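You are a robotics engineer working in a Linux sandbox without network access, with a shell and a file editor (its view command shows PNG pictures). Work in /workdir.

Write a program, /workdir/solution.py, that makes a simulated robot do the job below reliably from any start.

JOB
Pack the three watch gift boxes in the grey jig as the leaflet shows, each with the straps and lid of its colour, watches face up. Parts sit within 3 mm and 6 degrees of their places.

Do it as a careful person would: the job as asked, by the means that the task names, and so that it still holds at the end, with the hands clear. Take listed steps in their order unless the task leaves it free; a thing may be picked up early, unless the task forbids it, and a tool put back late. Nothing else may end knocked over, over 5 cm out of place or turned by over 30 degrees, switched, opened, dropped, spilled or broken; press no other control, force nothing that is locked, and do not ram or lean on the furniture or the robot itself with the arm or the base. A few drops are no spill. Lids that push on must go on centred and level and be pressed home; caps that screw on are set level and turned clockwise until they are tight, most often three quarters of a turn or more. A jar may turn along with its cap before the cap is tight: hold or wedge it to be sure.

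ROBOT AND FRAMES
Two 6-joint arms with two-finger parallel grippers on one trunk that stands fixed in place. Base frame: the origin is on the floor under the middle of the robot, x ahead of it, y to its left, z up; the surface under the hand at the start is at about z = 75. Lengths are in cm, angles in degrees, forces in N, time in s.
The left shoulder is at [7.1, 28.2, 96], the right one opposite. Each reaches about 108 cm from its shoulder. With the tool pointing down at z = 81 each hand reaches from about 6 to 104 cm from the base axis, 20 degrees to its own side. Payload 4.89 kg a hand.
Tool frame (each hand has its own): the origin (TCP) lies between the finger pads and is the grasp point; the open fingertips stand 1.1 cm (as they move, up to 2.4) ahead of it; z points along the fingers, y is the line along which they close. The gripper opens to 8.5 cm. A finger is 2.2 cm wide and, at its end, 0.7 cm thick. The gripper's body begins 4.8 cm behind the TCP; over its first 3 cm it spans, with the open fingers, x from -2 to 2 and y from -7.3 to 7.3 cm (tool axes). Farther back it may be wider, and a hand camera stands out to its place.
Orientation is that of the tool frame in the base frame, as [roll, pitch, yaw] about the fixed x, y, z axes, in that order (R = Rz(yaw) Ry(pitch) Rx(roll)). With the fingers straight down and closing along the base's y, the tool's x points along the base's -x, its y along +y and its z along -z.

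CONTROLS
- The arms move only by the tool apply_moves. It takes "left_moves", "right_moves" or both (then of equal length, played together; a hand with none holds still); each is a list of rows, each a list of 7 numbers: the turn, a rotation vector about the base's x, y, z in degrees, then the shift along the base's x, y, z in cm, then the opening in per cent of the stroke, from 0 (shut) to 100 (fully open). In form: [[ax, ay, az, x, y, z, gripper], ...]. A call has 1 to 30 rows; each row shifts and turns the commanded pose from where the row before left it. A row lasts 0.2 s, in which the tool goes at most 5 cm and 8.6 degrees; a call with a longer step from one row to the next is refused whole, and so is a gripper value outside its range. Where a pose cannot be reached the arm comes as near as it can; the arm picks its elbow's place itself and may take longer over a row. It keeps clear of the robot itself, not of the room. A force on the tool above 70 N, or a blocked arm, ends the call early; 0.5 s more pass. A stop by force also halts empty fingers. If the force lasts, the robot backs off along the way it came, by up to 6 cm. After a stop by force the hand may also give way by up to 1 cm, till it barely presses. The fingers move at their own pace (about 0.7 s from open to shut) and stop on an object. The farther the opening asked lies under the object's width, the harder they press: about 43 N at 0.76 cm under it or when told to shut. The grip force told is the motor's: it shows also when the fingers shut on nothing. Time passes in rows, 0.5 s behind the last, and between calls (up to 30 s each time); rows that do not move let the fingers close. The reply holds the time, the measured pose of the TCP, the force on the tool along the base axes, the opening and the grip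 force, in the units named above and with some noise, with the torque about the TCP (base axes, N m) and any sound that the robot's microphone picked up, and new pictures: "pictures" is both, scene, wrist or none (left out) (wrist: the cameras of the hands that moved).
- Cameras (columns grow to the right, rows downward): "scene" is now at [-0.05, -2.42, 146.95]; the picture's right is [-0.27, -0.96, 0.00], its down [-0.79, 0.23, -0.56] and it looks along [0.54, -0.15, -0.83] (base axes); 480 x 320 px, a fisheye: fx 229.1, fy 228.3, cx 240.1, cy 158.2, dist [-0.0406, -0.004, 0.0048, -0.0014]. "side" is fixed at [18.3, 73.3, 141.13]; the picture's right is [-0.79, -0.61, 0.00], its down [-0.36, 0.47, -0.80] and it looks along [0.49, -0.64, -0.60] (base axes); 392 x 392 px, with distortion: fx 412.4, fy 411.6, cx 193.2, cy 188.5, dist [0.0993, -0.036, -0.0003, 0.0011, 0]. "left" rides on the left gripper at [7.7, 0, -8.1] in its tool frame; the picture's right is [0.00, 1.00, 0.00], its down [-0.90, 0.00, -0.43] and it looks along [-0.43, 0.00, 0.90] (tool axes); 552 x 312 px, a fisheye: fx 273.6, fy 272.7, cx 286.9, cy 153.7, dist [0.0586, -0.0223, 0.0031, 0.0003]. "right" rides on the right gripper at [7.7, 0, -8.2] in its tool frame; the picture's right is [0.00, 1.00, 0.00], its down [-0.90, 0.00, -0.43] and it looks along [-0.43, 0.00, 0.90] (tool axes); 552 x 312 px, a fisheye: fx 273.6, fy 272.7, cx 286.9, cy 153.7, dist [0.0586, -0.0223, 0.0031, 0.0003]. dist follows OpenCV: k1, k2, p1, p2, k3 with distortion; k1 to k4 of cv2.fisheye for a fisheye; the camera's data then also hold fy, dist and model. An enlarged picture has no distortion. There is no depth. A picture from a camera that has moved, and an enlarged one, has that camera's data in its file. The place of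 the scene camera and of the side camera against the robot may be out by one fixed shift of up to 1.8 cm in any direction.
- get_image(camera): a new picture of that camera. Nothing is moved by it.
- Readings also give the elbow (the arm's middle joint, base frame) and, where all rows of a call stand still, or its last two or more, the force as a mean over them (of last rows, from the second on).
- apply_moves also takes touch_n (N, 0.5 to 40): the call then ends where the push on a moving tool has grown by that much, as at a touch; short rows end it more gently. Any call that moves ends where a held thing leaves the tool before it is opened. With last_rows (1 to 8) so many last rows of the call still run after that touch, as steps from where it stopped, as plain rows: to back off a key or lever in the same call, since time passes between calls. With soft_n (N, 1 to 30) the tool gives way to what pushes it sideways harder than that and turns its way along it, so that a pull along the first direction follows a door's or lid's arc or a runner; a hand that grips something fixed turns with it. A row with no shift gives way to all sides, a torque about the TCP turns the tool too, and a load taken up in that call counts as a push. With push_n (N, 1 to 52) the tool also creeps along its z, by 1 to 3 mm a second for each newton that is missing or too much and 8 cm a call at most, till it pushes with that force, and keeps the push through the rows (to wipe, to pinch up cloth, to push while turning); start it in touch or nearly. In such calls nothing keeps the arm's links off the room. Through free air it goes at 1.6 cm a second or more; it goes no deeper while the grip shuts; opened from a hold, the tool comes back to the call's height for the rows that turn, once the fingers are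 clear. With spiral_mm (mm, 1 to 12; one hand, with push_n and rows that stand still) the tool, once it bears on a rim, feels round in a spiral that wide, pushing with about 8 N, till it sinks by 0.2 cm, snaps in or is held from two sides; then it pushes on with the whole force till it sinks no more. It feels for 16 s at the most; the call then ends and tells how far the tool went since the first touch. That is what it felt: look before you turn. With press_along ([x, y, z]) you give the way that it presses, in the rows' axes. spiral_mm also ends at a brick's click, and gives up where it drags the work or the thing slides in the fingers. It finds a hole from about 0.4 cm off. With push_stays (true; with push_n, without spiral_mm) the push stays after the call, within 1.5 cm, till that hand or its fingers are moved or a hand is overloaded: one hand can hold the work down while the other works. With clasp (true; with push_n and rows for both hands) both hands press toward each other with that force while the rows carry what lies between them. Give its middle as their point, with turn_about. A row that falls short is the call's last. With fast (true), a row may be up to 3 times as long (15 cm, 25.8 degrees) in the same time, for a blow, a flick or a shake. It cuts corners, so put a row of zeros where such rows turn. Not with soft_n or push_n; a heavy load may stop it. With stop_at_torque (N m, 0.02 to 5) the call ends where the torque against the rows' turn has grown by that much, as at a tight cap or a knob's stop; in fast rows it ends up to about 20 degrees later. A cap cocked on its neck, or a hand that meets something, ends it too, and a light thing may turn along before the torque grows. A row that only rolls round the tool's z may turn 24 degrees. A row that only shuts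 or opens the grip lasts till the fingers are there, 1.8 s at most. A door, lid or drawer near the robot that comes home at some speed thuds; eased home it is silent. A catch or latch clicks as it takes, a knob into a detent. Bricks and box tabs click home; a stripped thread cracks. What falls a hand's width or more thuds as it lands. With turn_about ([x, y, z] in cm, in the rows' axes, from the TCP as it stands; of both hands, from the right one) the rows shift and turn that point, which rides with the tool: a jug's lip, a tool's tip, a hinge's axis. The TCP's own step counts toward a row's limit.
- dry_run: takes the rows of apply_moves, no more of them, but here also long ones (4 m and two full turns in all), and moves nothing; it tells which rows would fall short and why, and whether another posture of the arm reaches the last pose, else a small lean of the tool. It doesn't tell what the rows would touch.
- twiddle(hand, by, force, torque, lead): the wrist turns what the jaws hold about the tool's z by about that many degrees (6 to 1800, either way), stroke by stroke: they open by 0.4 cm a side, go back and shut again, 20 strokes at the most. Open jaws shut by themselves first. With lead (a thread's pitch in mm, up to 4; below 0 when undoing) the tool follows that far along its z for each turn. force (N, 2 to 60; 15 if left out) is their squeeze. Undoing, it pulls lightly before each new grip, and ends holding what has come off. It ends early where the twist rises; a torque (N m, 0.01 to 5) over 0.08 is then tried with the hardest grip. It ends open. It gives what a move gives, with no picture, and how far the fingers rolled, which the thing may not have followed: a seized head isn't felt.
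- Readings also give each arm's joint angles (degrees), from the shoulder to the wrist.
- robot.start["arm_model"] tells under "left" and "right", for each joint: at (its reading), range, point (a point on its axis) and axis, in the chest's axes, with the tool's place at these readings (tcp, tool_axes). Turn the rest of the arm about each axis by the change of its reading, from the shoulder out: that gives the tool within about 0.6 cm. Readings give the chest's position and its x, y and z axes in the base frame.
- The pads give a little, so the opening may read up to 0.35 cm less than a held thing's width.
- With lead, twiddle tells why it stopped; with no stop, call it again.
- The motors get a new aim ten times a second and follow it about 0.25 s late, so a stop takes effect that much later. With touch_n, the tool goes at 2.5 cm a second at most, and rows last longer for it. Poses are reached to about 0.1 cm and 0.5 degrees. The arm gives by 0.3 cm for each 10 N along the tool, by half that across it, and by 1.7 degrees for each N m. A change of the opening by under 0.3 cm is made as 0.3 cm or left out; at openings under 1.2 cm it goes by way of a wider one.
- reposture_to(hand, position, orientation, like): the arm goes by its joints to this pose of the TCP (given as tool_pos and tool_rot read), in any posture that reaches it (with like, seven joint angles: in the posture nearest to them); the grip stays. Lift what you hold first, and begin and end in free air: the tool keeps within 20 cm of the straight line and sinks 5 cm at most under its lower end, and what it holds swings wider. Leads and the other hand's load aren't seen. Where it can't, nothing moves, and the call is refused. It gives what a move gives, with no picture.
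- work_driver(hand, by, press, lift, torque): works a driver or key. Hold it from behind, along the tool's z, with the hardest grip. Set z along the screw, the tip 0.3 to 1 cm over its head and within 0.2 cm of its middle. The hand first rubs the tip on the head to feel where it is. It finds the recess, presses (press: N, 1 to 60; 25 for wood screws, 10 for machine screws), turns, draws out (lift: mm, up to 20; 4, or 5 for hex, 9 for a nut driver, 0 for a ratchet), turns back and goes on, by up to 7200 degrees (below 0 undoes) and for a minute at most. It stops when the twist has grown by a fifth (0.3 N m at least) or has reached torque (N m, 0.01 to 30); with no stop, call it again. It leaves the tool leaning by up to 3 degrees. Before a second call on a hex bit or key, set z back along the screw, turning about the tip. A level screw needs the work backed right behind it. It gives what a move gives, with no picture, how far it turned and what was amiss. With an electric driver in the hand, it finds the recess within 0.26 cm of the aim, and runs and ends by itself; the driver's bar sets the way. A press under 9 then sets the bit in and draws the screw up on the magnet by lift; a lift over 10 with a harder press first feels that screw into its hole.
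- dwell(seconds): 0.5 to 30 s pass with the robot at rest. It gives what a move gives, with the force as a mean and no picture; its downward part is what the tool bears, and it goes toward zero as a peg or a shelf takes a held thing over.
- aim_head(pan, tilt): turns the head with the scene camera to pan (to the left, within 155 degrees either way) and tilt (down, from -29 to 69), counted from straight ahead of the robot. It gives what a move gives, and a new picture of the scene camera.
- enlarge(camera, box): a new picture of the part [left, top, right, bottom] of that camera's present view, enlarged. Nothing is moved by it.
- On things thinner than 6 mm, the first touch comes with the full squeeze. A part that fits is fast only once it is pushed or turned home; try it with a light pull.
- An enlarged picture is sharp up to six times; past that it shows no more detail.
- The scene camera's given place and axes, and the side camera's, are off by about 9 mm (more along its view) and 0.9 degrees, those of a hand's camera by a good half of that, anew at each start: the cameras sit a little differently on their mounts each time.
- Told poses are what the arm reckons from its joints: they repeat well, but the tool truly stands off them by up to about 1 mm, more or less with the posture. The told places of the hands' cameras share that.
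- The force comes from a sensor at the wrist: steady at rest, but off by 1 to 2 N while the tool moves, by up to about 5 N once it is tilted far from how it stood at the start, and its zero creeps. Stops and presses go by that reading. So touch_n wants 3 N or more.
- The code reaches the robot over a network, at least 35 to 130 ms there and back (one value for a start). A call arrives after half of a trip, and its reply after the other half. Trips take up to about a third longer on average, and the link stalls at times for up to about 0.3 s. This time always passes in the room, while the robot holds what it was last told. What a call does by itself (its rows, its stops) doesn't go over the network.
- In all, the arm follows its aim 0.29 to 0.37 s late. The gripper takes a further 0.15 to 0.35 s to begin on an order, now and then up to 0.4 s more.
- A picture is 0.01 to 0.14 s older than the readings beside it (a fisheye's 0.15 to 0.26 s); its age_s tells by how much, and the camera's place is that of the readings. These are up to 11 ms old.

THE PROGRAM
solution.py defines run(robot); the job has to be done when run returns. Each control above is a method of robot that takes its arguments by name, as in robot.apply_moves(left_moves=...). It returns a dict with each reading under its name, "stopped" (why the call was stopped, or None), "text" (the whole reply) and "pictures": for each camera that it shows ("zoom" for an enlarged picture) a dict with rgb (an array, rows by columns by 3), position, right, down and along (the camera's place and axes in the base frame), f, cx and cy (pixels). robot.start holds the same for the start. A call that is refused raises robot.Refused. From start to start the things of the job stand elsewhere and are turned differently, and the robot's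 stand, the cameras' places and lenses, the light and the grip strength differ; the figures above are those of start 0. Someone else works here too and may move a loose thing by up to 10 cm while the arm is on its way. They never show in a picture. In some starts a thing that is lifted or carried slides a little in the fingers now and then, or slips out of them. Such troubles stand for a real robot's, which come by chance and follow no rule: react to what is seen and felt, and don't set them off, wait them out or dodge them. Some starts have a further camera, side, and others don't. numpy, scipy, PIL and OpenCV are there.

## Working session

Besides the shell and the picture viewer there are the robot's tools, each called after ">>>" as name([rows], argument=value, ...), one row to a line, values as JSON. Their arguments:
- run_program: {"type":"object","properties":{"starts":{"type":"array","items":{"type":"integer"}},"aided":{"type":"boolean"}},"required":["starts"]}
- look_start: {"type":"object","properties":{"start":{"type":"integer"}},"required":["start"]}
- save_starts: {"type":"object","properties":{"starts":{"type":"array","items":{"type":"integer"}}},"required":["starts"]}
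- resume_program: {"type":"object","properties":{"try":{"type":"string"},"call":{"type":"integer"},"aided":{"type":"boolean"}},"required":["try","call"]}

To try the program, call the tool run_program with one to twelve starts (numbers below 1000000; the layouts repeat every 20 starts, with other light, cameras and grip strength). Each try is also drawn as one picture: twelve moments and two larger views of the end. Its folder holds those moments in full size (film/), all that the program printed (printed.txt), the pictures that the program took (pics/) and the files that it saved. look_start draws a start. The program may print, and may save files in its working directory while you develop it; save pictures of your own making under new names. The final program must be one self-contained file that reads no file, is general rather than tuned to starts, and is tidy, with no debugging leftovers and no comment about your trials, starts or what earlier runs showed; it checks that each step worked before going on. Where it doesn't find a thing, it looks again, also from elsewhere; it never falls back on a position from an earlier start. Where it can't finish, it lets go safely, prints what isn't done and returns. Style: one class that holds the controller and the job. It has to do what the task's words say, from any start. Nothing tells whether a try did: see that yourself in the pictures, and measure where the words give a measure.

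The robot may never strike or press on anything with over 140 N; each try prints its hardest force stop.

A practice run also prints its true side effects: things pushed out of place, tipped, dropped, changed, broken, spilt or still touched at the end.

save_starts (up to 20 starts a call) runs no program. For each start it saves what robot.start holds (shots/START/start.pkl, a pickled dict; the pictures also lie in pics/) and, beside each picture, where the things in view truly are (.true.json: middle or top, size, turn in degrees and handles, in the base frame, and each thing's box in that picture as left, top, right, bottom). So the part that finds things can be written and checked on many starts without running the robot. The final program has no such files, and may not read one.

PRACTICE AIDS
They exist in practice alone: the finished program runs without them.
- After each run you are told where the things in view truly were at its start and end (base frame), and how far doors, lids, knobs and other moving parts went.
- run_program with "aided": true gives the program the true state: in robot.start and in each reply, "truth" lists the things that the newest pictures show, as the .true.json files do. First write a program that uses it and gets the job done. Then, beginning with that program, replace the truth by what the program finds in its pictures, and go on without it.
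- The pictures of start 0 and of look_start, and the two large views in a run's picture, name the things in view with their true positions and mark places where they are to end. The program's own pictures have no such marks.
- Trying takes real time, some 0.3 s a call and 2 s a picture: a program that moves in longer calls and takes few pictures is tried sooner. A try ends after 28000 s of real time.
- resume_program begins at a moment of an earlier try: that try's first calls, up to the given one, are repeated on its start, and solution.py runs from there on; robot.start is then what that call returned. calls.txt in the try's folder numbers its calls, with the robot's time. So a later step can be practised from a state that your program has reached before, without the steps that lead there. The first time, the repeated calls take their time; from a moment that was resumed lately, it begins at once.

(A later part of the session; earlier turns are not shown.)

```bash
cd /workdir && cat part_vision.py
```

```text
"""Packs three watch gift boxes in the jig, in the order that the leaflet shows.

Lengths are in cm and angles in degrees.  A pose is a 4 x 4 matrix.  The frame of a part lies in the
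middle of its underside, x along its length (away from the jig's tag once it is packed) and z up.  The
frame of a hand is its tool frame turned so that z is up and the camera looks along +x.
"""
from collections import Counter
from itertools import permutations, product
from types import SimpleNamespace

import cv2
import numpy as np
from scipy.ndimage import distance_transform_edt, gaussian_filter1d, maximum_filter
from scipy.optimize import least_squares
from scipy.spatial.transform import Rotation

HANDS = ('left', 'right')
COLOURS = ('black', 'pink', 'blue')
COLOURED = ('bottom', 'straps', 'lid')
TOOL_TO_HAND = np.diag([-1.0, 1.0, -1.0])
STROKE = 8.5
TIP_REACH = ([0, 1.5, 2.8, 3.3, 4.5, 5.4, 6.5, 7.5, 8.5], [2.46, 2.45, 2.39, 2.34, 2.19, 2.03, 1.76, 1.45, 1.1])
PAD_HALF_WIDTH, PAD_THICKNESS = 1.1, 0.7
TABLE_Z = 75.0
PLATE_HEIGHT, PLATE_SHIFT, NEST_PITCH, TAG_X = 0.6, 0.75, 9.5, -7.49
LEAFLET_HALF_WIDTH, LEAFLET_HEIGHT, LEAFLET_LEAN = 21.0, 26.7, 14.7
FACE_CELL = 0.05


# ---------------------------------------------------------------- poses

def pose(x=0.0, y=0.0, z=0.0, yaw=0.0, pitch=0.0, roll=0.0):
    angles = np.radians([yaw, pitch, roll])
    (cy, cp, cr), (sy, sp, sr) = np.cos(angles), np.sin(angles)
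    return np.array([[cy * cp, cy * sp * sr - sy * cr, cy * sp * cr + sy * sr, x],
                     [sy * cp, sy * sp * sr + cy * cr, sy * sp * cr - cy * sr, y],
                     [-sp, cp * sr, cp * cr, z],
                     [0, 0, 0, 1]])


def coordinates(matrix):
    """The six numbers that pose() takes."""
    return np.r_[matrix[:3, 3], Rotation.from_matrix(matrix[:3, :3]).as_euler('xyz', degrees=True)[::-1]]


def offset(origin, other):
    """The coordinates of one pose as seen from another."""
    return coordinates(np.linalg.inv(origin) @ other)


def carry(matrix, points):
    return np.asarray(points, float) @ matrix[:3, :3].T + matrix[:3, 3]


def corners(xs, ys, zs):
    return np.array([(x, y, z) for x in xs for y in ys for z in zs], float)


def tip_reach(gap):
    """How far the fingertips stand below the TCP at this opening."""
    return float(np.interp(gap, *TIP_REACH))


# ---------------------------------------------------------------- shapes of the things

def ring(half_x, half_y, radius=0.0, spacing=0.3):
    """Points round a rounded rectangle, with their outward normals; sharp corners are left out."""
    points, normals = [], []
    for quarter in range(4):
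        out = np.array([np.cos(quarter * np.pi / 2), np.sin(quarter * np.pi / 2)])
        along = np.array([-out[1], out[0]])
        away, half = (half_y, half_x - radius) if quarter % 2 else (half_x, half_y - radius)
        count = int(round(2 * half / spacing))
        for step in range(count):
            points.append(out * away + along * half * ((2 * step + 1) / count - 1))
            normals.append(out)
        count = int(round(radius * np.pi / 2 / spacing))
        for step in range(count):
            angle = (step + 0.5) / count * np.pi / 2
            normals.append(out * np.cos(angle) + along * np.sin(angle))
            points.append(out * (away - radius) + along * half + normals[-1] * radius)
    return np.array(points), np.array(normals)


def edge_table(rows, **more):
    return SimpleNamespace(points=rows[:, :3], tangents=rows[:, 3:6], above=rows[:, 6:9], below=rows[:, 9:], **more)


def make_shape(length, width, height, radius=0.0, profile=None, marks=(), paint=(), detail=1.0, spacing=0.3,
               middle=0.0, lugs=0.0):
    """Describes a slab by its edges and by the brightness pattern on its top.

    profile lists (inset, z) of the side from top to bottom; marks are the outlines on the top, as
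    (x, y, half_x, half_y, radius); paint lists such outlines with a brightness and a line width.
    lugs is the half width of the stretch at each end where something else makes the outline.
    An edge point shows when one of the faces above and below it looks at the camera and the other doesn't.
    """
    rows = []
    up = np.array([0.0, 0.0, 1.0])

    def add(points, normals, z, above, below):
        count = len(points)
        rows.append(np.c_[points, np.full(count, z), -normals[:, 1], normals[:, 0], np.zeros(count),
                          np.broadcast_to(above, (count, 3)), np.broadcast_to(below, (count, 3))])

    points, normals = ring(length / 2, width / 2, radius, spacing)
    points, normals = (values[np.abs(points[:, 1]) >= lugs] for values in (points + (middle, 0), normals))
    profile = profile or [(0.0, height), (0.0, 0.0)]
    faces = [up] + [np.c_[normals * (z0 - z1), np.full(len(points), i0 - i1)]
                    for (i0, z0), (i1, z1) in zip(profile, profile[1:])] + [-up]
    for level, (inset, z) in enumerate(profile):
        sharp_top = level == 0 and len(profile) == 2
        add(points - inset * normals, normals, z, faces[level], -up if sharp_top else faces[level + 1])
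    for x, y, half_x, half_y, bend in marks:
        points, normals = ring(half_x, half_y, bend, spacing)
        add(points + (x, y), normals, height, up, -up)

    x, y = np.meshgrid(np.arange(0.25 - length / 2, length / 2 - 0.25, FACE_CELL),
                       np.arange(0.25 - width / 2, width / 2 - 0.25, FACE_CELL), indexing='ij')
    pattern = np.zeros(x.shape, np.float32)
    for x0, y0, half_x, half_y, bend, value, line in paint:
        distance = outline_distance(x - x0, y - y0, half_x, half_y, bend)
        pattern[np.abs(distance) < line / 2 if line else distance < 0] = value
    inside = outline_distance(x, y, length / 2, width / 2, radius) < -0.2
    return edge_table(np.vstack(rows), length=length, width=width, height=height, radius=radius, middle=middle,
                      face=np.stack([x + middle, y, np.full(x.shape, height)], -1), pattern=pattern, inside=inside,
                      detail=detail, rim=max(z for inset, z in profile if inset == 0))


def outline_distance(x, y, half_x, half_y, radius=0.0):
    """Signed distance to a rounded rectangle round the origin."""
    dx, dy = np.abs(x) - half_x + radius, np.abs(y) - half_y + radius
    return np.hypot(np.maximum(dx, 0), np.maximum(dy, 0)) + np.minimum(np.maximum(dx, dy), 0) - radius


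def eased(height, radius, facets=2):
    """The profile of a side whose upper and lower edges are rounded."""
    bend = [(radius * (1 - np.sin(angle)), radius * (1 - np.cos(angle))) for angle in np.linspace(0, np.pi / 2, facets + 1)]
    return [(inset, height - z) for inset, z in bend] + bend[::-1]


def make_leaflet():
    """The foot and the two slanting sides of the standing leaflet; its frame lies in the middle of the foot."""
    slant = np.array([LEAFLET_LEAN, 0.0, LEAFLET_HEIGHT])
    points = [(0.0, y, 0.2) for y in np.linspace(-1, 1, 60) * (LEAFLET_HALF_WIDTH - 0.5)]
    points += [slant * t + (0, side * LEAFLET_HALF_WIDTH, 0) for side in (-1, 1) for t in np.linspace(0.03, 0.6, 20)]
    tangents = np.array([(0.0, 1.0, 0.0)] * 60 + [slant / np.linalg.norm(slant)] * 40)
    up = np.tile([0.0, 0.0, 1.0], (100, 1))
    return edge_table(np.c_[points, tangents, up, -up])


POCKETS = {'watch': (2.4, 0.0, 2.2, 1.7, 0.0), 'charger': (-3.0, 0.0, 1.46, 1.46, 1.46)}
STRAPS = [(0.0, 1.03, 5.06, 0.86, 0.25), (1.65, -1.03, 3.42, 0.86, 0.25)]
WATCH_SCREEN, WATCH_BAR = (0.0, 0.0, 1.54, 1.3, 0.0), (-0.56, 0.0, 0.065, 0.65, 0.0)
CHARGER_DISC, CHARGER_FOOT = (0.0, 0.0, 1.05, 1.05, 1.05), (0.0, 0.0, 1.25, 1.25, 1.25)
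INNER_RIM = (0.0, 0.0, 5.85, 2.55, 0.0)
WATCH_WITH_LUGS = 4.2
LID_LOGO = [(2.15, 0.0, 0.8, 0.79, 0.1, 1, 0.08), (-2.15, 0.0, 0.8, 0.79, 0.1, 1, 0.08),
            (0.0, 0.0, 1.35, 1.31, 0.3, 1, 0.12), (0.0, 0.0, 0.78, 0.0, 0.0, 1, 0.08)]
SHAPES = {
    'bottom': make_shape(12.0, 5.4, 1.9, profile=eased(1.9, 0.04), marks=[INNER_RIM]),
    'straps': make_shape(11.0, 4.5, 1.0, marks=STRAPS,
                         paint=[strap + (-1, 0) for strap in STRAPS] + [(-2.28, -1.03, 0.55, 0.94, 0.0, -0.5, 0)]),
    'inlay': make_shape(11.5, 4.9, 2.0, marks=POCKETS.values(), paint=[p + (-1, 0) for p in POCKETS.values()]),
    'watch': make_shape(3.8, 3.2, 1.15, 0.7, eased(1.15, 0.42, 4), marks=[WATCH_SCREEN, WATCH_BAR], detail=0.5,
                        spacing=0.12, lugs=1.15,
                        paint=[WATCH_BAR + (1, 0), (0.19, 0.0, 0.27, 1.0, 0.0, 0.6, 0)]),
    'charger': make_shape(2.8, 2.8, 1.0, 1.4, [(0.0, 0.94), (0.0, 0.24)], marks=[CHARGER_DISC],
                          paint=[CHARGER_DISC + (-1, 0)], spacing=0.12),
    'lid': make_shape(12.0, 5.4, 2.4, profile=eased(2.4, 0.04), paint=LID_LOGO, detail=0.25,
                      marks=[(0.0, 0.0, 1.41, 1.37, 0.36), (0.0, 0.0, 1.29, 1.25, 0.24)]),
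}
LYING = {
    'upright': SHAPES,
    'upturned': {
        'bottom': make_shape(12.0, 5.4, 1.9, profile=eased(1.9, 0.04)),
        'straps': make_shape(11.0, 4.5, 1.0),
        'inlay': make_shape(11.5, 4.9, 2.0),
        'watch': make_shape(3.8, 3.2, 1.15, 0.7, eased(1.15, 0.42, 4), spacing=0.12, lugs=1.15),
        'charger': make_shape(2.8, 2.8, 1.0, 1.4, [(0.0, 0.76), (0.0, 0.06)], marks=[CHARGER_FOOT], spacing=0.12),
        'lid': make_shape(12.0, 5.4, 2.4, profile=eased(2.4, 0.04), marks=[INNER_RIM])},
    'on edge': {kind: make_shape(shape.length, shape.height, shape.width) for kind, shape in SHAPES.items() if shape.length > 5},
}
GUIDE = make_shape(2.0, 2.0, 0.55)
JIG = make_shape(15.5, 28.98, PLATE_HEIGHT, profile=[(0.1, 0.6), (0.03, 0.57), (0.0, 0.5), (0.0, 0.0)],
                 marks=[(TAG_X, k * NEST_PITCH, 0.64, 2.8, 0.0) for k in (-1, 0, 1)], spacing=0.5, middle=-PLATE_SHIFT)
LEAFLET = make_leaflet()
WATCH_CYAN = make_shape(3.8, 3.2, 1.15, 0.7, paint=[WATCH_BAR + (1, 0)], detail=0.5)


def solid(shape):
    """The corners of the box that holds a shape."""
    return corners((-shape.length / 2, shape.length / 2), (-shape.width / 2, shape.width / 2), (0, shape.height))


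def finger_blocks(gap):
    """Convex blocks, in the hand's frame, that hold the fingers and their links."""
    inner, tip = gap / 2, -tip_reach(gap)
    blocks = []
    for side in (-1, 1):
        pad = np.vstack([corners((-1.15, 1.15), (inner, inner + 0.75), (tip,)),
                         corners((-1.15, 1.15), (inner, inner + 1.6), (tip + 3.8,))])
        link = np.vstack([corners((-1.6, 1.6), (inner + 0.3, inner + 2.4), (tip + 3.6,)),
                          corners((-2.0, 2.0), (min(inner, 2.0), inner + 3.4), (tip + 5.6,))])
        blocks += [pad * (1, side, 1), link * (1, side, 1)]
    return blocks


# ---------------------------------------------------------------- pictures

def project(view, points):
    """Pixels of points in an enlarged picture, with pixel middles at whole numbers."""
    local = (np.asarray(points, float) - view.camera[:3, 3]) @ view.camera[:3, :3]
    return local[..., :2] / np.maximum(local[..., 2:], 0.5) * view.f + view.centre


def sample(image, pixels):
    """The image's values at these pixels; zero outside it."""
    count = pixels.size // 2
    flat = np.resize(pixels.astype(np.float32), (count // 256 + 1, 256, 2))
    values = cv2.remap(image, flat, None, cv2.INTER_LINEAR).astype(np.float32)
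    return values.reshape(flat.size // 2, -1)[:count].reshape(pixels.shape[:-1] + image.shape[2:])


def cover(view, blocks, margin=0.0):
    """The mask of the pixels that these convex blocks take up, grown by a margin in cm."""
    mask = np.zeros(view.rgb.shape[:2], np.uint8)
    for block in blocks:
        hull = cv2.convexHull(np.round(project(view, block)).astype(np.int32))
        cv2.fillConvexPoly(mask, hull, 1)
        if margin:
            cv2.polylines(mask, [hull], True, 1, int(np.ceil(2 * margin * pixels_per_cm(view, block))))
    return mask > 0


def pixels_per_cm(view, points):
    return view.f / max(float((np.mean(points, 0) - view.camera[:3, 3]) @ view.camera[:3, 2]), 2.0)


def shows(view, points):
    """Which points lie in the picture and are not behind the fingers or what they hold."""
    return sample(view.clear, project(view, points)) == 255


def white_gain(pixels):
    """The factors for red, green and blue that make the pale ones among these pixels grey."""
    pixels = pixels[(pixels.min(1) > 0.75 * pixels.max(1)) & (pixels.max(1) < 250)].astype(np.float32)
    if len(pixels) < 20:
        return np.ones(3, np.float32)
    pale = pixels[pixels[:, 1] >= np.percentile(pixels[:, 1], 70)]
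    return np.median(pale.mean(1, keepdims=True) / np.maximum(pale, 1), 0)


def colours_at(view, points):
    """Red, green and blue at these points, with the camera's colour cast taken out."""
    return np.minimum(sample(view.smooth, project(view, points)) * view.gain, 255 * view.gain.min())


def materials(view, points):
    """How much the picture looks like each material at these points, from 0 to 1."""
    def ramp(value, low, high):
        return np.clip((value - low) / (high - low), 0, 1)

    colours = colours_at(view, points)
    level = np.log(colours + 8)
    red, blue = level[..., 0] - level[..., 1], level[..., 2] - level[..., 1]
    maps = {'green': ramp(-np.maximum(red, blue), 0.05, 0.13),
            'blue': ramp(blue, 0.15, 0.3) * ramp(-red, 0.02, 0.15),
            'pink': ramp(red, 0.08, 0.17) * ramp(blue, -0.07, 0.0) * ramp(colours[..., 0], 45, 75),
            'brown': ramp(red - blue, 0.15, 0.3) * ramp(-blue, 0.03, 0.11) * ramp(red, -0.06, 0.02)}
    maps['neutral'] = np.clip(1 - sum(maps.values()), 0, 1)
    maps['white'] = maps['neutral'] * ramp(colours.max(-1), 80, 125)
    maps['black'] = maps['neutral'] - maps['white']
    return maps


def edge_strength(view, shape, where, reach, lowest):
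    """For the shape's edge points that show: the picture's edges across them, within reach (cm)."""
    sight = carry(np.linalg.inv(where), view.camera[:3, 3]) - shape.points
    seen = ((sight * shape.above).sum(1) > 0) != ((sight * shape.below).sum(1) > 0)
    seen &= (shape.points[:, 2] >= lowest) & shows(view, carry(where, shape.points))
    if not seen.any():
        return None
    points = shape.points[seen]
    pixels = project(view, carry(where, points))
    along = project(view, carry(where, points + 0.01 * shape.tangents[seen])) - pixels
    along /= np.linalg.norm(along, axis=1, keepdims=True) + 1e-9
    across = along[:, ::-1] * (-1, 1)
    scale = pixels_per_cm(view, carry(where, points))
    count = int(2 * (reach * scale + 4))
    steps = np.arange(-count, count + 1) / 2
    grid = pixels[:, None] + steps[:, None] * across[:, None]
    profile = sample(view.rgb, grid[:, :, None] + np.arange(-2, 3)[:, None] * along[:, None, None]).mean(2)
    slope = np.linalg.norm(gaussian_filter1d(profile, 1.8, axis=1, order=1, mode='nearest'), axis=2) * 2
    peak = (slope == maximum_filter(slope, (1, 5))) & (sample(view.clear, grid) == 255)
    peak[:, :4] = peak[:, -4:] = False
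    before, after = np.roll(slope, 1, 1), np.roll(slope, -1, 1)
    places = steps + 0.25 * (after - before) / np.maximum(2 * slope - before - after, 1e-6) * peak
    return SimpleNamespace(points=points, pixels=pixels, across=across, places=places, scale=scale,
                           strength=peak * slope ** 2 / (slope ** 2 + 0.36 * (profile.mean(2) + 20)))


def fit_edges(shape, scene, start, spread, reaches, lowest=-1.0):
    """Adjusts parameters until the shape's edges lie on edges in the pictures.

    scene(parameters) gives the (view, pose) pairs; spread is how far each parameter may be from its
    start, 0 to keep it.  Returns the parameters and the share of the edge points that found an edge.
    """
    start, spread = np.array(start, float), np.array(spread, float)
    free = np.flatnonzero(spread)
    values, support = start.copy(), 0.0
    for reach in reaches:
        cuts = [edge_strength(view, shape, where, 2 * reach, lowest) for view, where in scene(values)]
        if sum(len(cut.points) for cut in cuts if cut) < 10:
            return values, 0.0

        def shifts(parameters):
            return [((project(view, carry(where, cut.points)) - cut.pixels) * cut.across).sum(1)
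                    for (view, where), cut in zip(scene(parameters), cuts) if cut]

        slopes = np.stack([np.concatenate(shifts(values + 1e-3 * np.eye(len(values))[k])) / 1e-3 for k in free], 1)
        for _ in range(3):
            misses, weights, found = [], [], []
            for cut, shift in zip(filter(None, cuts), shifts(values)):
                width = max(reach * cut.scale, 0.8)
                miss = cut.places - shift[:, None]
                liking = cut.strength * np.exp(-0.5 * (miss / width) ** 2)
                best = np.arange(len(miss)), liking.argmax(1)
                misses.append(miss[best])
                found.append(liking[best])
                weights.append(liking[best] / width ** 2)
            misses, weights = np.concatenate(misses), np.concatenate(weights)
            normal = slopes.T @ (slopes * weights[:, None]) + np.diag(spread[free] ** -2.0)
            values[free] += np.linalg.solve(normal, slopes.T @ (weights * misses) - (values - start)[free] / spread[free] ** 2)
            support = float(np.concatenate(found).mean())
    return values, support


def search_edges(shape, views, where, ranges, lowest=-1.0):
    """The poses near this one whose edges meet the most edges in the pictures, best first; ranges are per coordinate."""
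    size = np.ptp(shape.points[:, :2], axis=0).max() / 2
    free = np.flatnonzero(ranges)
    lever = np.array([1, 1, 1] + [np.radians(size)] * 3)
    step = max(ranges * lever) / 8
    axes = [np.linspace(-ranges[k], ranges[k], 2 * int(np.ceil(ranges[k] * lever[k] / step)) + 1) for k in free]
    trials = np.stack(np.meshgrid(*axes, indexing='ij'), -1).reshape(-1, len(free))
    scores = -1e-3 * ((trials / np.array(ranges)[free]) ** 2).sum(1)
    for view in views:
        cut = edge_strength(view, shape, where, 14 * step, lowest)
        if cut is None:
            continue
        moved = [project(view, carry(where @ pose(*1e-3 * np.eye(6)[k]), cut.points)) for k in free]
        slopes = np.stack([((pixels - cut.pixels) * cut.across).sum(1) / 1e-3 for pixels in moved])
        width = max(1.2 * step * cut.scale, 1.5)
        span = np.arange(-int(2 * width), int(2 * width) + 1)
        table = np.max([np.roll(cut.strength, k, 1) * np.exp(-0.5 * (k / width) ** 2) for k in span], 0)
        columns = np.clip(np.rint(2 * trials @ slopes).astype(int) + table.shape[1] // 2, 0, table.shape[1] - 1)
        scores += table[np.arange(len(table)), columns].sum(1)
    tops = np.flatnonzero(scores == maximum_filter(scores.reshape([len(axis) for axis in axes]), 3).ravel())
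    return [where @ pose(*trials[k] @ np.eye(6)[free]) for k in tops[np.argsort(-scores[tops])[:5]]]


def locate(shape, views, where, spread, ranges=None, lowest=-1.0, tries=4):
    """Refines a pose from pictures, after a search if ranges are given.  Returns it and the share of its edges found."""
    def fit(start, reach):
        change, support = fit_edges(shape, lambda c: [(view, start @ pose(*c)) for view in views], np.zeros(6), spread,
                                    (reach, reach / 2, 0.025), lowest)
        return start @ pose(*change), support

    def best(fits):
        return max(fits, key=lambda fit: fit[1])

    if ranges is None:
        return fit(where, 0.04)
    starts = search_edges(shape, views, where, np.array(ranges, float), lowest)
    fits = [fit(start, max(max(ranges[:3]) / 8, 0.06)) for start in starts[:tries]]
    if tries > 1:
        fits.append(fit(where, 0.04))
        fits += [fit(best(fits)[0] @ pose(x), 0.04) for x in (-0.3, -0.15, 0.15, 0.3)]
    return best(fits)


def without(view, blocks, margin=0.06):
    """The picture with what lies behind these convex blocks marked as hidden."""
    return SimpleNamespace(**{**vars(view), 'clear': view.clear * ~cover(view, blocks, margin)})


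def brown_only(view):
    """The picture with nothing left but the brown of the inlays."""
    amount = np.maximum(view.rgb @ (np.float32([0.5, 0.5, -1]) * view.gain), 0) + 130
    return SimpleNamespace(**{**vars(view), 'rgb': np.dstack([amount] * 3).astype(np.float32)})


def pattern_match(view, shape, where, mix=(0, 1, 0)):
    """Correlation of the detail painted on the shape's top with a mix of the picture's red, green and blue."""
    points = carry(where, shape.face)
    used = shape.inside & shows(view, points)
    if used.sum() < 0.3 * shape.inside.sum():
        return 0.0
    weight = used.astype(np.float32)

    def detail(image, blur):
        fine, coarse = (cv2.GaussianBlur(image * weight, (0, 0), b) / (cv2.GaussianBlur(weight, (0, 0), b) + 1e-6)
                        for b in (blur, shape.detail / FACE_CELL))
        return (fine - coarse)[used]

    expected = detail(shape.pattern, max(1.0, 18 / pixels_per_cm(view, where[None, :3, 3])))
    found = detail(sample(view.rgb, project(view, points)) @ np.float32(mix), 1.0)
    return float(expected @ found / (np.linalg.norm(expected) * np.sqrt(found @ found + len(found)) + 1e-6))


def top_points(view, shape, where):
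    """Points spread over what shows of the shape's top."""
    points = carry(where, shape.face[::3, ::3][shape.inside[::3, ::3]])
    return points[shows(view, points)]


def share(view, shape, where, material):
    """How much of the top that shows has this material's colour."""
    points = top_points(view, shape, where)
    return float(materials(view, points)[material].mean()) if len(points) else 0.0


def tint(view, shape, where):
    """The colour of the darker part of a top, which neither print nor shine disturbs.  Bright light bleaches pink."""
    points = top_points(view, shape, where)
    colours = colours_at(view, points[materials(view, points)['green'] < 0.5]) if len(points) else points
    if len(colours) <= 0.6 * len(points):
        return None
    red, green, blue = np.log(np.median(colours[colours[:, 1] <= np.percentile(colours[:, 1], 40)], 0) + 8)
    if blue - red > 0.33:
        return 'blue'
    if green - blue > 0.1:
        return 'brown'
    return 'pink' if red - green > 0.12 or green > np.log(213) else 'black'
```

```bash
cd /workdir && sed -n 420,700p part_ctrl.py
```

```text
            self.register(view)
        return views

    def feel_plate(self, hand, jig):
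        """The height of the jig's plate, by a light touch."""
        self.opening[hand] = 3.0
        touch = jig @ pose(z=PLATE_HEIGHT + tip_reach(3.0))
        self.travel(hand, raised(touch, 4))
        self.move(hand, [raised(touch, 0.6)], speed=0.3, touch_n=TOUCH)
        if self.move(hand, [raised(touch, -2)], speed=0.1, touch_n=TOUCH):
            raise RuntimeError('the jig was not where it seemed to be')
        height = self.where(hand)[2, 3] - tip_reach(self.reading[hand + '_finger_gap'])
        self.move(hand, [raised(touch, 5)])
        return height

    def read_tags(self, views):
        """Gives each nest the colour of its tag."""
        places = (NEST_PITCH, 0.0, -NEST_PITCH)
        tags = np.stack([corners(TAG_X + np.linspace(-0.3, 0.3, 4), y + np.linspace(-2, 2, 9), (PLATE_HEIGHT,))
                         for y in places])
        amounts = sum(np.stack([materials(view, carry(self.jig[view.name], tags))[colour].mean(1) for colour in COLOURS], 1)
                      for view in views[:3])
        order = max(permutations(range(3)), key=lambda order: amounts[range(3), order].sum())
        self.nests = [SimpleNamespace(colour=COLOURS[k], place=pose(0, y, PLATE_HEIGHT), packed={}, attempts=Counter())
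                      for k, y in zip(order, places)]

    def find(self, kind, colour):
        """A loose part of this kind; looks over the table again if none is known."""
        def known():
            return [part for part in self.loose if part.kind == kind and part.colour == colour]

        if not known():
            middle = self.jig[HANDS[0]][:2, 3]
            places = [middle + (x, y) for x in (-20, -3, 14, 28) for y in (-50, -30, -10, 10, 30, 50)]
            places = [point for point in places if point[0] < self.leaflet[0, 3]
                      or abs(point[1] - self.leaflet[1, 3]) > LEAFLET_HALF_WIDTH]
            for yaw in (0, 35):
                left = list(places)
                while left and not known():
                    here = self.where(self.active or HANDS[0])[:2, 3]
                    point = left.pop(int(np.argmin([np.linalg.norm(point - here) for point in left])))
                    self.note_parts([self.look_down_at(point, 96, -yaw * np.sign(point[1]))])
        return max(known(), key=lambda part: part.score, default=None)

    def search_round(self, kind, colour, place):
        """Looks near a place for a part that has fallen, and notes it as loose."""
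        self.mishap = True
        for middle in place + np.array([(0, 0), (-11, 0), (11, 0), (0, -13), (0, 13)]):
            views = [self.look_down_at(middle + (0, aside), self.floor + height) for aside, height in ((0, 21), (-6, 17), (6, 17))]
            part = None
            for lying, shapes in LYING.items():
                if kind in shapes and (part is None or lying == 'upturned' and kind in ('bottom', 'charger')):
                    rival = find_stray(views, kind, colour, lying, middle, 10, self.floor, self.things(self.active))
                    print('   stray', lying, rival and (coordinates(rival.pose).round(1).tolist(), round(rival.support, 2), round(rival.match, 2), rival.flat), middle.round(1))  #DBG
                    if rival and (part is None or rival.score > part.score + 0.15):
                        part = rival
            if part:
                if part.flat:
                    x, y, _, yaw, _, _ = coordinates(part.pose)
                    part.pose = pose(x, y, self.floor, yaw)
                part.colour, part.score = colour, part.score + 1
                self.loose.append(part)
                return part
        return None

    # ------------------------------------------------------------ picking

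    def grips(self, part):
        """The ways to hold a part, as (hand's pose on the part, width between the fingers, cost)."""
        shape, long = part.shape, part.shape.length > 5
        depth = STEPS[part.kind].depth if part.lying != 'on edge' else 1.5
        for turn in range(0, 360, {'charger': 15, 'watch': 90}.get(part.kind, 180)):
            width = WATCH_WITH_LUGS if part.kind == 'watch' and turn % 180 else shape.width
            choices = [(shift, lean, 0.8 * abs(shift) + 0.3 * abs(lean))
                       for shift, lean in product(range(-4, 5) if long else (0,), range(-24, 25, 6))]
            if part.lying == 'upturned':
                choices += [(-4, lean, -8) for lean in (-42, -50)] if long else [(0, -60, -8)]
            for shift, lean, cost in choices:
                lift = PAD_HALF_WIDTH * abs(np.sin(np.radians(lean)))
                local = pose(z=shape.height - depth + lift, yaw=turn) @ pose(shift, pitch=lean) @ pose(z=tip_reach(width))
                yield local, width, cost + 3 * (width != shape.width)

    def plan_grasp(self, hand, part, nest, view=None):
        """The best way to take a part so that it can also be packed; with a picture, what that shows round it counts."""
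        room = self.finger_room(view, part) if view and part.flat else lambda where, gap: 1.0
        near = [(other, where) for other, where in self.things(hand, but=part)
                if np.linalg.norm(where[:2, 3] - part.pose[:2, 3]) < (12 if part.lying == 'upright' else 30) + other.width / 2]
        refused = [where for other, where in self.refusals if other == hand]
        habit = len(refused) + 0.1 * max(-SIDE[hand] * part.pose[1, 3], 0) - 0.8 * (hand == self.active)
        seat = self.seat_of(hand, nest, part.kind)
        best = None
        for local, width, cost in sorted(self.grips(part), key=lambda grip: grip[2]):
            where, turn = part.pose @ local, coordinates(local)[3]
            cost += habit + abs(coordinates(where)[3]) / 90 + sum(10 for p in refused if np.abs(p - where).max() < 0.5)
            poses = [where, where @ pose(z=HOVER), raised(where, HOVER)]
            if part.lying == 'upright':
                packing = min(STEPS[part.kind].turns, key=lambda way: abs(wrap(turn + way)))
                poses.append(raised(seat @ pose(yaw=packing) @ local, 3))
                cost += abs(wrap(turn + packing)) / 70
            if best and cost > best.cost or not all(reachable(hand, p) for p in poses):
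                continue
            cost += 150 * max(0, *(stretch(hand, p) - EASY_STRETCH for p in poses))
            for margin in (0.55, 0.3):
                gap = width + 2 * margin
                leaflet = min(self.leaflet_gap(p, gap) for p in poses[:2])
                points = carry(where, hand_points(gap))
                space = min(clearance(points, near) + 0.1, points[:, 2].min() - self.floor + 0.4)
                total = (cost + 4 * (0.55 - margin) + 15 * max(0.45 - min(space, room(where, gap)), 0) + 20 * (space < 0.05)
                         + 10 * max(1.5 - leaflet, 0) ** 2)
                if leaflet > 0.3 and (best is None or total < best.cost):
                    best = SimpleNamespace(hand=hand, pose=where, width=width, gap=gap, free=space > 0.05, cost=total)
        return best

    def finger_room(self, view, part):
        """A function that tells how much bare table the picture shows round the fingertips of a grasp."""
        cell, steps = 0.1, np.arange(-9, 9, 0.1)
        points = (corners(steps, steps, (self.floor,)) + (*part.pose[:2, 3], 0)).reshape(len(steps), len(steps), 3)
        judged = shows(without(view, [carry(part.pose, part.shape.points)], 0.15), points)
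        blocked = cv2.blur((1 - materials(view, points)['green']) * judged, (3, 3)) > 0.6
        distance = distance_transform_edt(~blocked) - distance_transform_edt(blocked) if blocked.any() else None

        def room(where, gap):
            if distance is None:
                return 1.0
            ys = gap / 2 + np.array([0, 0.4, PAD_THICKNESS + 0.2])
            tips = carry(where, corners(np.linspace(-1, 1, 5) * PAD_HALF_WIDTH, np.r_[ys, -ys], (-tip_reach(gap),)))
            cells = np.clip(np.rint((tips[:, :2] - points[0, 0, :2]) / cell).astype(int), 0, len(blocked) - 1)
            return max(distance[cells[:, 0], cells[:, 1]].min() * cell, -0.5)

        return room

    def look_closely(self, hand, shape, where, border=0.0):
        return self.look(hand, carry(where, solid(shape) * (1.1, 1.1, 1) + np.sign(solid(shape)) * (border, border, 0)))

    def look_at_part(self, hand, part):
        """Looks at a loose part from where the hand is.  Returns the picture and the part as it lies now, if it does."""
        view = self.look_closely(hand, part.shape, part.pose, 2.2)
        if part.flat and part.lying == 'upright':
            self.forget(part)
            found = [other for other in self.note_parts([view], part.pose[:2, 3], 10)
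                     if (other.kind, other.colour) == (part.kind, part.colour)]
            if not found:
                return view, None
            part = min(found, key=lambda other: np.linalg.norm(other.pose[:2, 3] - part.pose[:2, 3]))
            part.pose = raised(part.pose, self.floor - part.pose[2, 3])
        askew = not part.flat
        part.pose, support = locate(part.shape, [view], part.pose, (0.2, 0.2, 0.05 * askew, 1, askew, askew), (0.4, 0.4, 0, 2, 0, 0))
        return view, part if support > 0.6 * part.support else None

    def pick(self, part, nest):
        """Takes hold of a part.  False if it was gone or could not be held."""
        grasp = min(filter(None, [self.plan_grasp(hand, part, nest) for hand in HANDS]), key=lambda g: g.cost, default=None)
        for _ in range(4):
            if grasp is None:
                break
            hand, place = grasp.hand, part.pose[:2, 3]
            self.opening[hand] = grasp.width + 2.0
            if not self.travel(hand, grasp.pose @ pose(z=HOVER)):
                self.refusals.append((hand, grasp.pose))
                break
            view, seen = self.look_at_part(hand, part)
            if seen is None:
                print('   part not there')  #DBG
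                self.forget(part)
                found = self.note_parts([self.look_down_at(place, self.floor + 19)]) if part.flat else []
                if not any((other.kind, other.colour) == (part.kind, part.colour) for other in found):
                    self.search_round(part.kind, part.colour, place)
                return False
            part = seen
            grasp = self.plan_grasp(hand, part, nest, view)
            if grasp is None:
                break
            print('   seen', hand, coordinates(part.pose).round(2)[:4 if part.flat else 6], round(part.support, 2), round(part.match, 2), 'grasp', offset(part.pose, grasp.pose).round()[[0, 3, 4]], round(grasp.gap, 1), round(grasp.cost, 1))  #DBG
            if not grasp.free or len(self.refusals) >= 2:
                self.make_room(hand, part)
                return False
            change = offset(view.hand, grasp.pose @ pose(z=HOVER))
            if np.linalg.norm(change[:3]) < 3.5 and np.abs(change[3:]).max() < 25 and self.close_in(grasp, part):
                return True
        part.score -= 0.5
        return False

    def close_in(self, grasp, part):
        """Comes down round a part, makes sure that it still lies there, closes the fingers on it and lifts it."""
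        hand, shape = grasp.hand, part.shape
        self.opening[hand] = grasp.gap
        height = np.clip(self.travel_height(hand, [grasp.pose]) - 1.2 - grasp.pose[2, 3], STEPS[part.kind].depth + 0.8, HOVER)
        self.move(hand, [grasp.pose @ pose(z=height)], rest=2)
        view = self.look_closely(hand, shape, part.pose)
        if part.flat:
            view = without(view, [carry(where, other.points) for other, where in self.things(hand, but=part)
                                  if np.linalg.norm(where[:2, 3] - part.pose[:2, 3]) < 12 and other.height > 1.5])
        where, support = locate(shape, [view], part.pose, (0.2, 0.2, 0.08, 2 * (part.kind != 'charger'), 0, 0), (0.4, 0.4, 0, 4, 0, 0))
        sight = carry(where, (0, 0, shape.height)) - view.camera[:3, 3]
        bias = sight / sight[2] * (where[2, 3] - part.pose[2, 3]) * part.flat
        where = pose(*-bias) @ where
        change = offset(part.pose, where)
        if support < 0.5 * part.support or np.abs(change[:2]).max() > 0.25 or part.kind != 'charger' and abs(change[3]) > 4:
            print('   moved', change.round(2)[:4], round(support, 2))  #DBG
            return False
        self.move(hand, [grasp.pose], speed=0.4, touch_n=TOUCH + 1)
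        if np.linalg.norm(offset(grasp.pose, self.where(hand))[:3]) < 0.3:
            self.set_opening(hand, grasp.width - SQUEEZE)
            print('   grip', self.reading[hand + '_finger_gap'], self.reading[hand + '_grip_force'], self.reading[hand + '_ft_force'], 'bias', bias[2].round(2))  #DBG
            if self.holding(hand) and abs(self.reading[hand + '_finger_gap'] - grasp.width) < 0.3:
                grip = np.linalg.inv(self.where(hand)) @ part.pose @ pose(*change[:3])
                self.held = SimpleNamespace(**vars(part), width=grasp.width, grip=pose(y=-grip[1, 3]) @ grip,
                                            bias=bias @ grasp.pose[:3, :3])
                self.free_places += [part.pose] * part.flat
                self.refusals = []
                self.forget(part)
                if self.move(hand, [raised(self.where(hand), 1.2)], speed=0.5, rest=2):
                    self.measure_grip(hand, first=True)
                return True
            self.set_opening(hand, grasp.gap + 0.5)
        print('   refused', offset(grasp.pose, self.where(hand)).round(2))  #DBG
        self.refusals.append((hand, grasp.pose))
        self.move(hand, [grasp.pose @ pose(z=3)], speed=0.9)
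        return False

    def measure_grip(self, hand, first=False, lowest=-1.0):
        """Measures how the held part sits in the fingers now; it may have slid.  False if the picture doesn't tell."""
        held = self.held
        shape, turning = held.shape, held.kind != 'charger'
        view = self.look_closely(hand, shape, self.where(hand) @ held.grip)
        seeming = view.hand @ pose(*held.bias)
        expected = seeming @ held.grip
        along = np.abs(held.grip[0, :2]).round() if turning else np.ones(2)
        tipping = along[::-1] * (1.0 if shape.length > 5 else 0.4)
        if first:
            where, support = locate(shape, [view], expected, (0.1, 0.1, 0.06, turning, *tipping[::-1] + 0.1), (0.2, 0.2, 0.2, 0, 0, 0), lowest)
        else:
            where, support = locate(shape, [view], expected, (0.04, 0.04, 0.02, 0.4 * turning, *0.4 * tipping[::-1]), None, lowest)
        spread = (*0.1 + 0.4 * along, 0.4, turning, *0.5 + 4 * along)
        slid, slid_support = max((locate(shape, [view], expected, spread, (*size * along, size, 0, *10 * size * along * turning), lowest, 3)
                                  for size in (0.5, 1.3)), key=lambda fit: fit[1])
        print('   first' if first else '   held', offset(expected, where).round(2), round(support, 2), 'SLID' if slid_support > support + 0.12 else 'or', offset(expected, slid).round(2), round(slid_support, 2), self.reading[view.name + '_grip_force'])  #DBG
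        if slid_support > support + 0.12:
            where, support = slid, slid_support
        held.grip = np.linalg.inv(seeming) @ where
        return support > 0.3

    def drag(self, hand, part, shift):
        """Draws a part along under the fingertips."""
        self.opening[hand] = 1.3
        yaw = (coordinates(part.pose)[3] + 90) % 180 - 90
        start = pose(*carry(part.pose, (0, 0, part.shape.height)), yaw) @ pose(z=tip_reach(1.3))
        self.forget(part)
        self.refusals = []
        if self.travel(hand, raised(start, 1.5)):
            if not self.move(hand, [raised(start, -part.shape.height)], speed=0.15, touch_n=TOUCH):
                self.move(hand, [pose(*shift) @ self.where(hand)], speed=0.1 + 0.05 * np.hypot(*shift), push_n=5)
            self.move(hand, [raised(self.where(hand), start[2, 3] + 2 - self.where(hand)[2, 3])], speed=0.9)

    def make_room(self, hand, part):
        """Draws a part away from the things that keep the fingers from it."""
        outline = carry(part.pose, part.shape.points[::3])
        things = [(shape, where) for shape, where in self.things(hand, but=part)
                  if where[2, 3] + shape.height > outline[:, 2].min() + 0.3]

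        def gaps(shift):
            points = outline + (*shift, 0)
            return np.array([clearance(np.c_[points[:, :2], np.full(len(points), where[2, 3])], [(shape, where)])
                             for shape, where in things] + [self.leaflet_gap(pose(*points.mean(0)), STROKE) - 3])

        def cost(shift):
            squeezed = max((np.minimum(gaps(shift * 0), 0.3) - gaps(shift * stage)).max() for stage in (0.2, 0.4, 0.7, 1))
            return 10 * max(squeezed - 0.1, 0) + np.maximum(2 - gaps(shift), 0).max() + 0.15 * np.hypot(*shift)

        shift = min((distance * pose(yaw=angle)[:2, 0] for distance in (1.5, 3, 5) for angle in range(0, 360, 15)), key=cost)
        print('   nudge room', shift.round(1), round(cost(shift), 2))  #DBG
        self.drag(hand, part, shift)
        self.search_round(part.kind, part.colour, part.pose[:2, 3] + shift)

    # ------------------------------------------------------------ packing

    def base_of(self, hand, nest, kind):
        """The pose of the part, or of the nest, that takes this kind of part."""
        on = STEPS[kind].on
        return self.jig[hand] @ (nest.packed[on] if on else nest.place)
```

```bash
cd /workdir && sed -n 700,960p part_ctrl.py
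```

```text
    def seat_of(self, hand, nest, kind):
        """Where a part of this kind belongs."""
        x, y, _, yaw, _, _ = coordinates(self.base_of(hand, nest, kind))
        return pose(x, y, self.jig[hand][2, 3] + PLATE_HEIGHT + STEPS[kind].seat, yaw) @ pose(STEPS[kind].along)

    def hand_pose_for(self, hand, seat):
        """The hand's pose that puts the held part in its seat, turned the handiest of the ways it may lie."""
        poses = [seat @ pose(yaw=turn) @ np.linalg.inv(self.held.grip) for turn in STEPS[self.held.kind].turns]
        return min(poses, key=lambda where: abs(coordinates(where)[3]) + 1000 * (not reachable(hand, where)))

    def bring(self, hand, nest, goal):
        """Carries the held part to a pose over its nest, from one end of the nest rather than across the other boxes."""
        jig = self.jig[hand]
        start, end = (carry(np.linalg.inv(jig), (where @ self.held.grip)[:3, 3])[:2] for where in (self.where(hand), goal))
        others = [other.place[1, 3] for other in self.nests if other is not nest and other.packed]
        lane = 11.0 if self.held.shape.length > 5 else 9.5

        def stop(point):
            return self.hovering(hand, pose(*jig[:3, :2] @ (point - end)) @ goal)

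        def cost(route):
            points = np.vstack([np.linspace(a, b, 30) for a, b in zip([start] + route, route + [end])])
            steps = np.linalg.norm(np.diff(points, axis=0), axis=1)
            x, y = points[1:].T
            risky = sum(outline_distance(x, y - other, 6, 2.7) < 3 for other in others)
            risky = risky + (np.abs(x) < 7) * (np.abs(np.abs(y - end[1]) - 2.7) < 1.5) * bool(nest.packed)
            return (steps * (1 + 6 * risky)).sum() + 1000 * any(
                self.leaflet_gap(stop(point), self.held.width, self.load_points()) < 1.5 for point in route)

        routes = [[]]
        for x in (-lane, lane - 2, lane):
            gate = np.array([x, end[1]])
            routes += [[gate], [np.array([x, np.clip(start[1], -17, 17)]), gate]]
        route = min(routes, key=cost)
        print('   route', np.round(route).tolist())  #DBG
        return all(self.travel(hand, where) and self.holding(hand) for where in [stop(point) for point in route + [end]])

    def remeasure(self, hand, nest, kind, views, turn):
        """Brings the pose of a packed box or inlay up to date, as what goes into it may shift it within its play."""
        shape, stored = SHAPES[kind], self.jig[hand] @ nest.packed[kind]
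        hidden = [carry(where, other.points) for other, where in self.packed_things(hand, self.nests)
                  if where[2, 3] + other.height > stored[2, 3] + shape.height + 0.1]
        views = [without(view, hidden) for view in views]
        if kind == 'inlay':
            views += [brown_only(view) for view in views]
        where, support = locate(shape, views, stored, (0.1, 0.1, 0, turn, 0, 0), (0.25, 0.25, 0, turn, 0, 0), shape.height - 0.1)
        print('   base', offset(stored, where).round(2)[[0, 1, 3]], round(support, 2), turn)  #DBG
        if support > 0.4 and np.abs(offset(stored, where)[:2]).max() < 0.25:
            nest.packed[kind] = np.linalg.inv(self.jig[hand]) @ where

    def aim(self, hand, nest):
        """From just over the nest, measures the held part and what takes it.  False if the part is lost."""
        kind, shape, on = self.held.kind, self.held.shape, STEPS[self.held.kind].on
        seat = self.seat_of(hand, nest, kind)
        goal = self.hand_pose_for(hand, seat)
        ahead = carry(np.linalg.inv(goal), seat[:3, 3])[0]
        goal = pose(*goal[:3, 3], coordinates(goal)[3]) @ pose(np.clip(ahead + 2.3, 0, 2.5) if shape.length > 5 and on else 0)
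        if not (self.bring(hand, nest, goal) and self.measure_grip(hand)):
            return False
        if on:
            shown = np.minimum(solid(SHAPES[on]), (0 if shape.length > 5 else np.inf, np.inf, np.inf))
            view = self.look(hand, carry(self.base_of(hand, nest, kind), shown))
            self.remeasure(hand, nest, on, [without(view, [carry(view.hand @ self.held.grip, shape.points)])], 0.3)
        return True

    def put_in(self, hand, nest):
        """Lowers the held part into its place, feeling round a little if it catches.  False if it didn't go in."""
        kind, shape, step = self.held.kind, self.held.shape, STEPS[self.held.kind]
        plate = self.jig[hand][2, 3] + PLATE_HEIGHT
        entry = max([step.rim] + [where[2, 3] - PLATE_HEIGHT + SHAPES[other].height for other, where in nest.packed.items()
                                  if kind == 'lid']) - step.seat
        for probe in PROBES:
            if not (self.holding(hand) and self.aim(hand, nest)):
                return False
            seat = self.seat_of(hand, nest, kind)
            goal = self.hand_pose_for(hand, seat @ pose(*probe))
            tips = carry(goal, finger_points(self.held.width))[:, 2].min()
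            short = max(plate + step.rim + 0.03 - tips, 0)
            if short > step.fall or goal[2, 2] < np.cos(np.radians(30)):
                return False
            above = raised(goal, entry + 0.4)
            if not (self.move(hand, [raised(above, 0.6), above], speed=0.5, touch_n=2 * TOUCH) and self.settle(hand, above)):
                continue
            self.move(hand, [raised(goal, short or -0.25)], speed=0.1, touch_n=TOUCH)
            print('   down', offset(goal, self.where(hand)).round(2), 'short', round(short, 2), bool(self.reading['stopped']), self.reading[hand + '_ft_force'], self.reading[hand + '_grip_force'])  #DBG
            if not self.holding(hand):
                return False
            if self.where(hand)[2, 3] - goal[2, 3] < max(short + 0.1, 0.22):
                self.measure_grip(hand, lowest=np.clip(step.rim - step.seat - short, 0.1, shape.height - 0.1))
                highest = carry(np.linalg.inv(seat) @ self.where(hand) @ self.held.grip, solid(shape)[::2])[:, 2].max()
                if highest < short + 0.4:
                    return True
                print('   nudge: tipped', round(highest, 2))  #DBG
            self.move(hand, [above], speed=0.5)
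        return False

    def put_back(self, hand):
        """Sets the held part down where the table has become free; if it is the wrong way up, so that it tips over."""
        held, here, things = self.held, self.where(hand), self.things(hand)
        load, body = self.load_points(), hand_points(held.width + 1)
        tips = [(np.eye(4), 100 * (held.lying != 'upright'))]
        if held.lying == 'upturned':
            tips += [(pose(pitch=side * angle), 115 - angle) for side in (-1, 1) for angle in (104, 108, 113)]
        if held.lying == 'on edge':
            tips += [(pose(roll=side * 40), 0) for side in (-1, 1)]

        def options():
            for place, turn, (tip, cost) in product(self.free_places, range(0, 360, 30), tips):
                goal = place @ pose(yaw=turn) @ tip @ pose(z=-held.shape.height / 2) @ np.linalg.inv(held.grip)
                goal = raised(goal, self.floor - carry(goal, load)[:, 2].min())
                points = carry(goal, body)
                if points[:, 2].min() > self.floor - 0.2 and reachable(hand, goal) and stretch(hand, raised(goal, HOVER)) < 0.97:
                    room = min(clearance(np.vstack([carry(goal, load), points]), things), self.leaflet_gap(goal, STROKE) - 1)
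                    if held.lying != 'upright' and cost == 100:
                        ring_round = carry(place, ring(16, 16, 16, 1.0)[0] @ np.eye(2, 3))
                        cost += sum(10 * (clearance(place[:3, 3] + part * (ring_round - place[:3, 3]), things) < 0) for part in (0.4, 0.7, 1))
                        cost += 0.2 * abs((coordinates(goal)[3] - arm_heading(hand, goal)) % 180 - 90)
                    yield goal, (cost + 200 * max(0.8 - room, 0) + 0.2 * np.linalg.norm(goal[:2, 3] - here[:2, 3])
                                 + 0.03 * abs(unwound(hand, goal)[3] - unwound(hand, here)[3]))

        goal, cost = min(options(), key=lambda option: option[1], default=(None, 0))
        print('   put back at', goal is not None and coordinates(goal).round(1), round(cost))  #DBG
        if goal is not None and self.travel(hand, raised(goal, 2.5)):
            self.move(hand, [raised(goal, -1.5)], speed=0.2, touch_n=TOUCH)

    def release(self, hand):
        """Lets go and lifts the hand.  Returns where the part should be: under the hand or, if it fell, a little way back."""
        place, back = (self.where(hand) @ self.held.grip)[:2, 3], self.came_from - self.where(hand)[:2, 3]
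        if not self.holding(hand):
            place = place + back * min(1, 3.5 / (np.linalg.norm(back) + 1e-9))
        self.set_opening(hand, self.held.width + (0.9 if self.held.lying == 'upright' else 2.0))
        self.held = None
        self.move(hand, [self.where(hand) @ pose(z=2.5)], speed=0.9)
        return place

    def inspect(self, hand, nest, kind):
        """Measures a part that lies in or about its seat, and notes it as packed if it sits right.  None if it isn't there."""
        shape, step = SHAPES[kind], STEPS[kind]
        seat = self.seat_of(hand, nest, kind)
        nest.packed.pop(kind, None)
        self.opening[hand] = STROKE
        views, surroundings = [], []
        for shift in ((3, 0),) if shape.length > 5 else ((0, -3), (0, 3)):
            self.travel(hand, drawn_in(hand, seat @ pose(*shift, shape.height + HOVER)))
            views.append(self.look_closely(hand, shape, seat, 0.7))
            surroundings.append(views[-1] if shape.length > 5 else self.look_closely(hand, SHAPES[step.on], self.base_of(hand, nest, kind)))
        turning, lowest = kind != 'charger', np.clip(step.rim - step.seat, 0.1, shape.height - 0.1)
        level, level_support = locate(shape, views, seat, (0.1, 0.1, 0.1, turning, 0.5, 0.5), (0.2, 0.2, 0, 2 * turning, 0, 0), lowest)
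        where, support = locate(shape, views, seat, (0.3, 0.3, 0.3, 3 * turning, 4, 4), (0.7, 0.7, 0.6, 5 * turning, 0, 0), lowest)
        print('   level', offset(seat, level).round(2), round(level_support, 2), 'free', offset(seat, where).round(2), round(support, 2))  #DBG
        if support < level_support + 0.03:
            where, support = level, level_support
        part = judge(views[0], kind, where, support)
        miss = offset(seat, where)
        print('   inspect', miss.round(2), round(support, 2), part and round(part.match, 2))  #DBG
        if part is None or part.colour not in (None, nest.colour) or support < 0.45:
            return None
        part.flat = False
        limits = (0.4, 0.4, 0.22, 4, 1.5, 3) if shape.length > 5 else (0.4, 0.4, 0.28, 4, 4, 4)
        if (np.abs(miss) < limits).all():
            nest.packed[kind] = np.linalg.inv(self.jig[hand]) @ seat @ pose(miss[0], miss[1], 0, miss[3])
            if kind in ('straps', 'watch', 'charger'):
                self.remeasure(hand, nest, step.on, surroundings, 1.0)
            if self.off_centre(hand, nest, kind) > 0.24:
                del nest.packed[kind]
        return part

    def off_centre(self, hand, nest, kind):
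        return np.hypot(*offset(self.seat_of(hand, nest, kind), self.jig[hand] @ nest.packed[kind])[:2])

    def trace(self, hand, nest, kind, place):
        """Finds out what has become of a part that was last at this place, and draws it to the middle if it is nearly there."""
        colour = nest.colour if kind in COLOURED else None
        seat = self.seat_of(hand, nest, kind)
        part = self.inspect(hand, nest, kind) if np.linalg.norm(place - seat[:2, 3]) < 1.5 else None
        if part is None:
            part = self.search_round(kind, colour, place)
            if part and part.lying == 'upright' and np.linalg.norm(part.pose[:3, 3] - seat[:3, 3]) < 0.7:
                self.forget(part)
                part = self.inspect(self.active, nest, kind) or part
        for _ in range(3):
            if not part or part.lying != 'upright' or kind in nest.packed and self.off_centre(hand, nest, kind) < 0.17:
                break
            reach = {'straps': (2.0, 1.5, 2.0, 10), 'watch': (0.4, 0.3, 0.2, 5)}.get(kind, 0)
            if not (np.abs(offset(seat, part.pose)[:4]) < reach).all():
                break
            print('   nudge')  #DBG
            self.drag(self.active, part, self.seat_of(self.active, nest, kind)[:2, 3] - part.pose[:2, 3])
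            part = self.inspect(self.active, nest, kind) or self.search_round(kind, colour, seat[:2, 3])
        if part and kind not in nest.packed:
            self.forget(part)
            self.loose.append(part)
            part.score += 1

    def pack(self, nest, kind):
        """Makes one attempt at getting a part into its place."""
        print(kind, nest.colour, self.reading['t'])  #DBG
        part = self.find(kind, nest.colour if kind in COLOURED else None)
        nest.attempts[kind] += 1 if part else ATTEMPTS
        if part and self.pick(part, nest):
            hand = self.active
            if not (self.held.lying == 'upright' and self.put_in(hand, nest)) and self.holding(hand):
                self.put_back(hand)
            self.trace(hand, nest, kind, self.release(hand))

    def recheck(self):
        """Looks again at the uppermost packed parts, which a fallen part may have disturbed."""
        for nest in self.nests:
            kinds = list(nest.packed)
            for kind in kinds[3:] if kinds[-1:] in (['watch'], ['charger']) else kinds[-1:]:
                print('   recheck', kind, nest.colour)  #DBG
                hand = self.hand_for((self.jig[HANDS[0]] @ nest.place)[:2, 3])
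                self.trace(hand, nest, kind, self.seat_of(hand, nest, kind)[:2, 3])

    def missing(self):
        """The steps that are left, in their order, as (nest, kind)."""
        return [(nest, kind) for kind in STEPS for nest in self.nests if kind not in nest.packed]

    def run(self):
        try:
            self.survey()
            while steps := [(nest, kind) for nest, kind in self.missing() if max(nest.attempts.values(), default=0) < ATTEMPTS]:
                nest, kind = steps[0]
                self.pack(nest, kind)
                if self.mishap and kind in nest.packed:
                    self.mishap = False
                    self.recheck()
        except (RuntimeError, self.robot.Refused) as trouble:
            print('Not done:', trouble)
            if self.held:
                self.put_back(self.active)
                self.release(self.active)
        for nest, kind in self.missing():
            print('Not done: the %s of the %s box' % (kind, nest.colour))
        if self.nests and not self.missing():
            print('All three boxes are packed.')
        if self.active:
            self.park(self.active)

    def dbg_view(self, view):  #DBG
        import pickle  #DBG
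        self.dbg_n = getattr(self, 'dbg_n', 0) + 1  #DBG
        print('   [v%d]' % self.dbg_n, end='')  #DBG
        with open('views.pkl', 'ab') as f:  #DBG
            lean = lambda p: p and SimpleNamespace(**{**vars(p), 'shape': None})  #DBG
            pickle.dump(dict(n=self.dbg_n, view={k: v for k, v in vars(view).items() if k not in ('rgb', 'smooth', 'clear')}, held=lean(self.held), jig=self.jig, leaflet=self.leaflet, nests=self.nests, gain=self.gain, focus=self.focus, correction=self.correction, loose=[lean(p) for p in self.loose], more=dict(free_places=self.free_places), t=self.reading['t'], truth=self.dbg_truth), f)  #DBG


def print(*a, **k):  #DBG
    import builtins  #DBG
    with open('log.txt', 'a') as f:  #DBG
        builtins.print(*a, **k, file=f)  #DBG
    if str(a[0]).startswith(('Not done', 'All three')): builtins.print(*a)  #DBG


def run(robot):
    Packer(robot).run()
```

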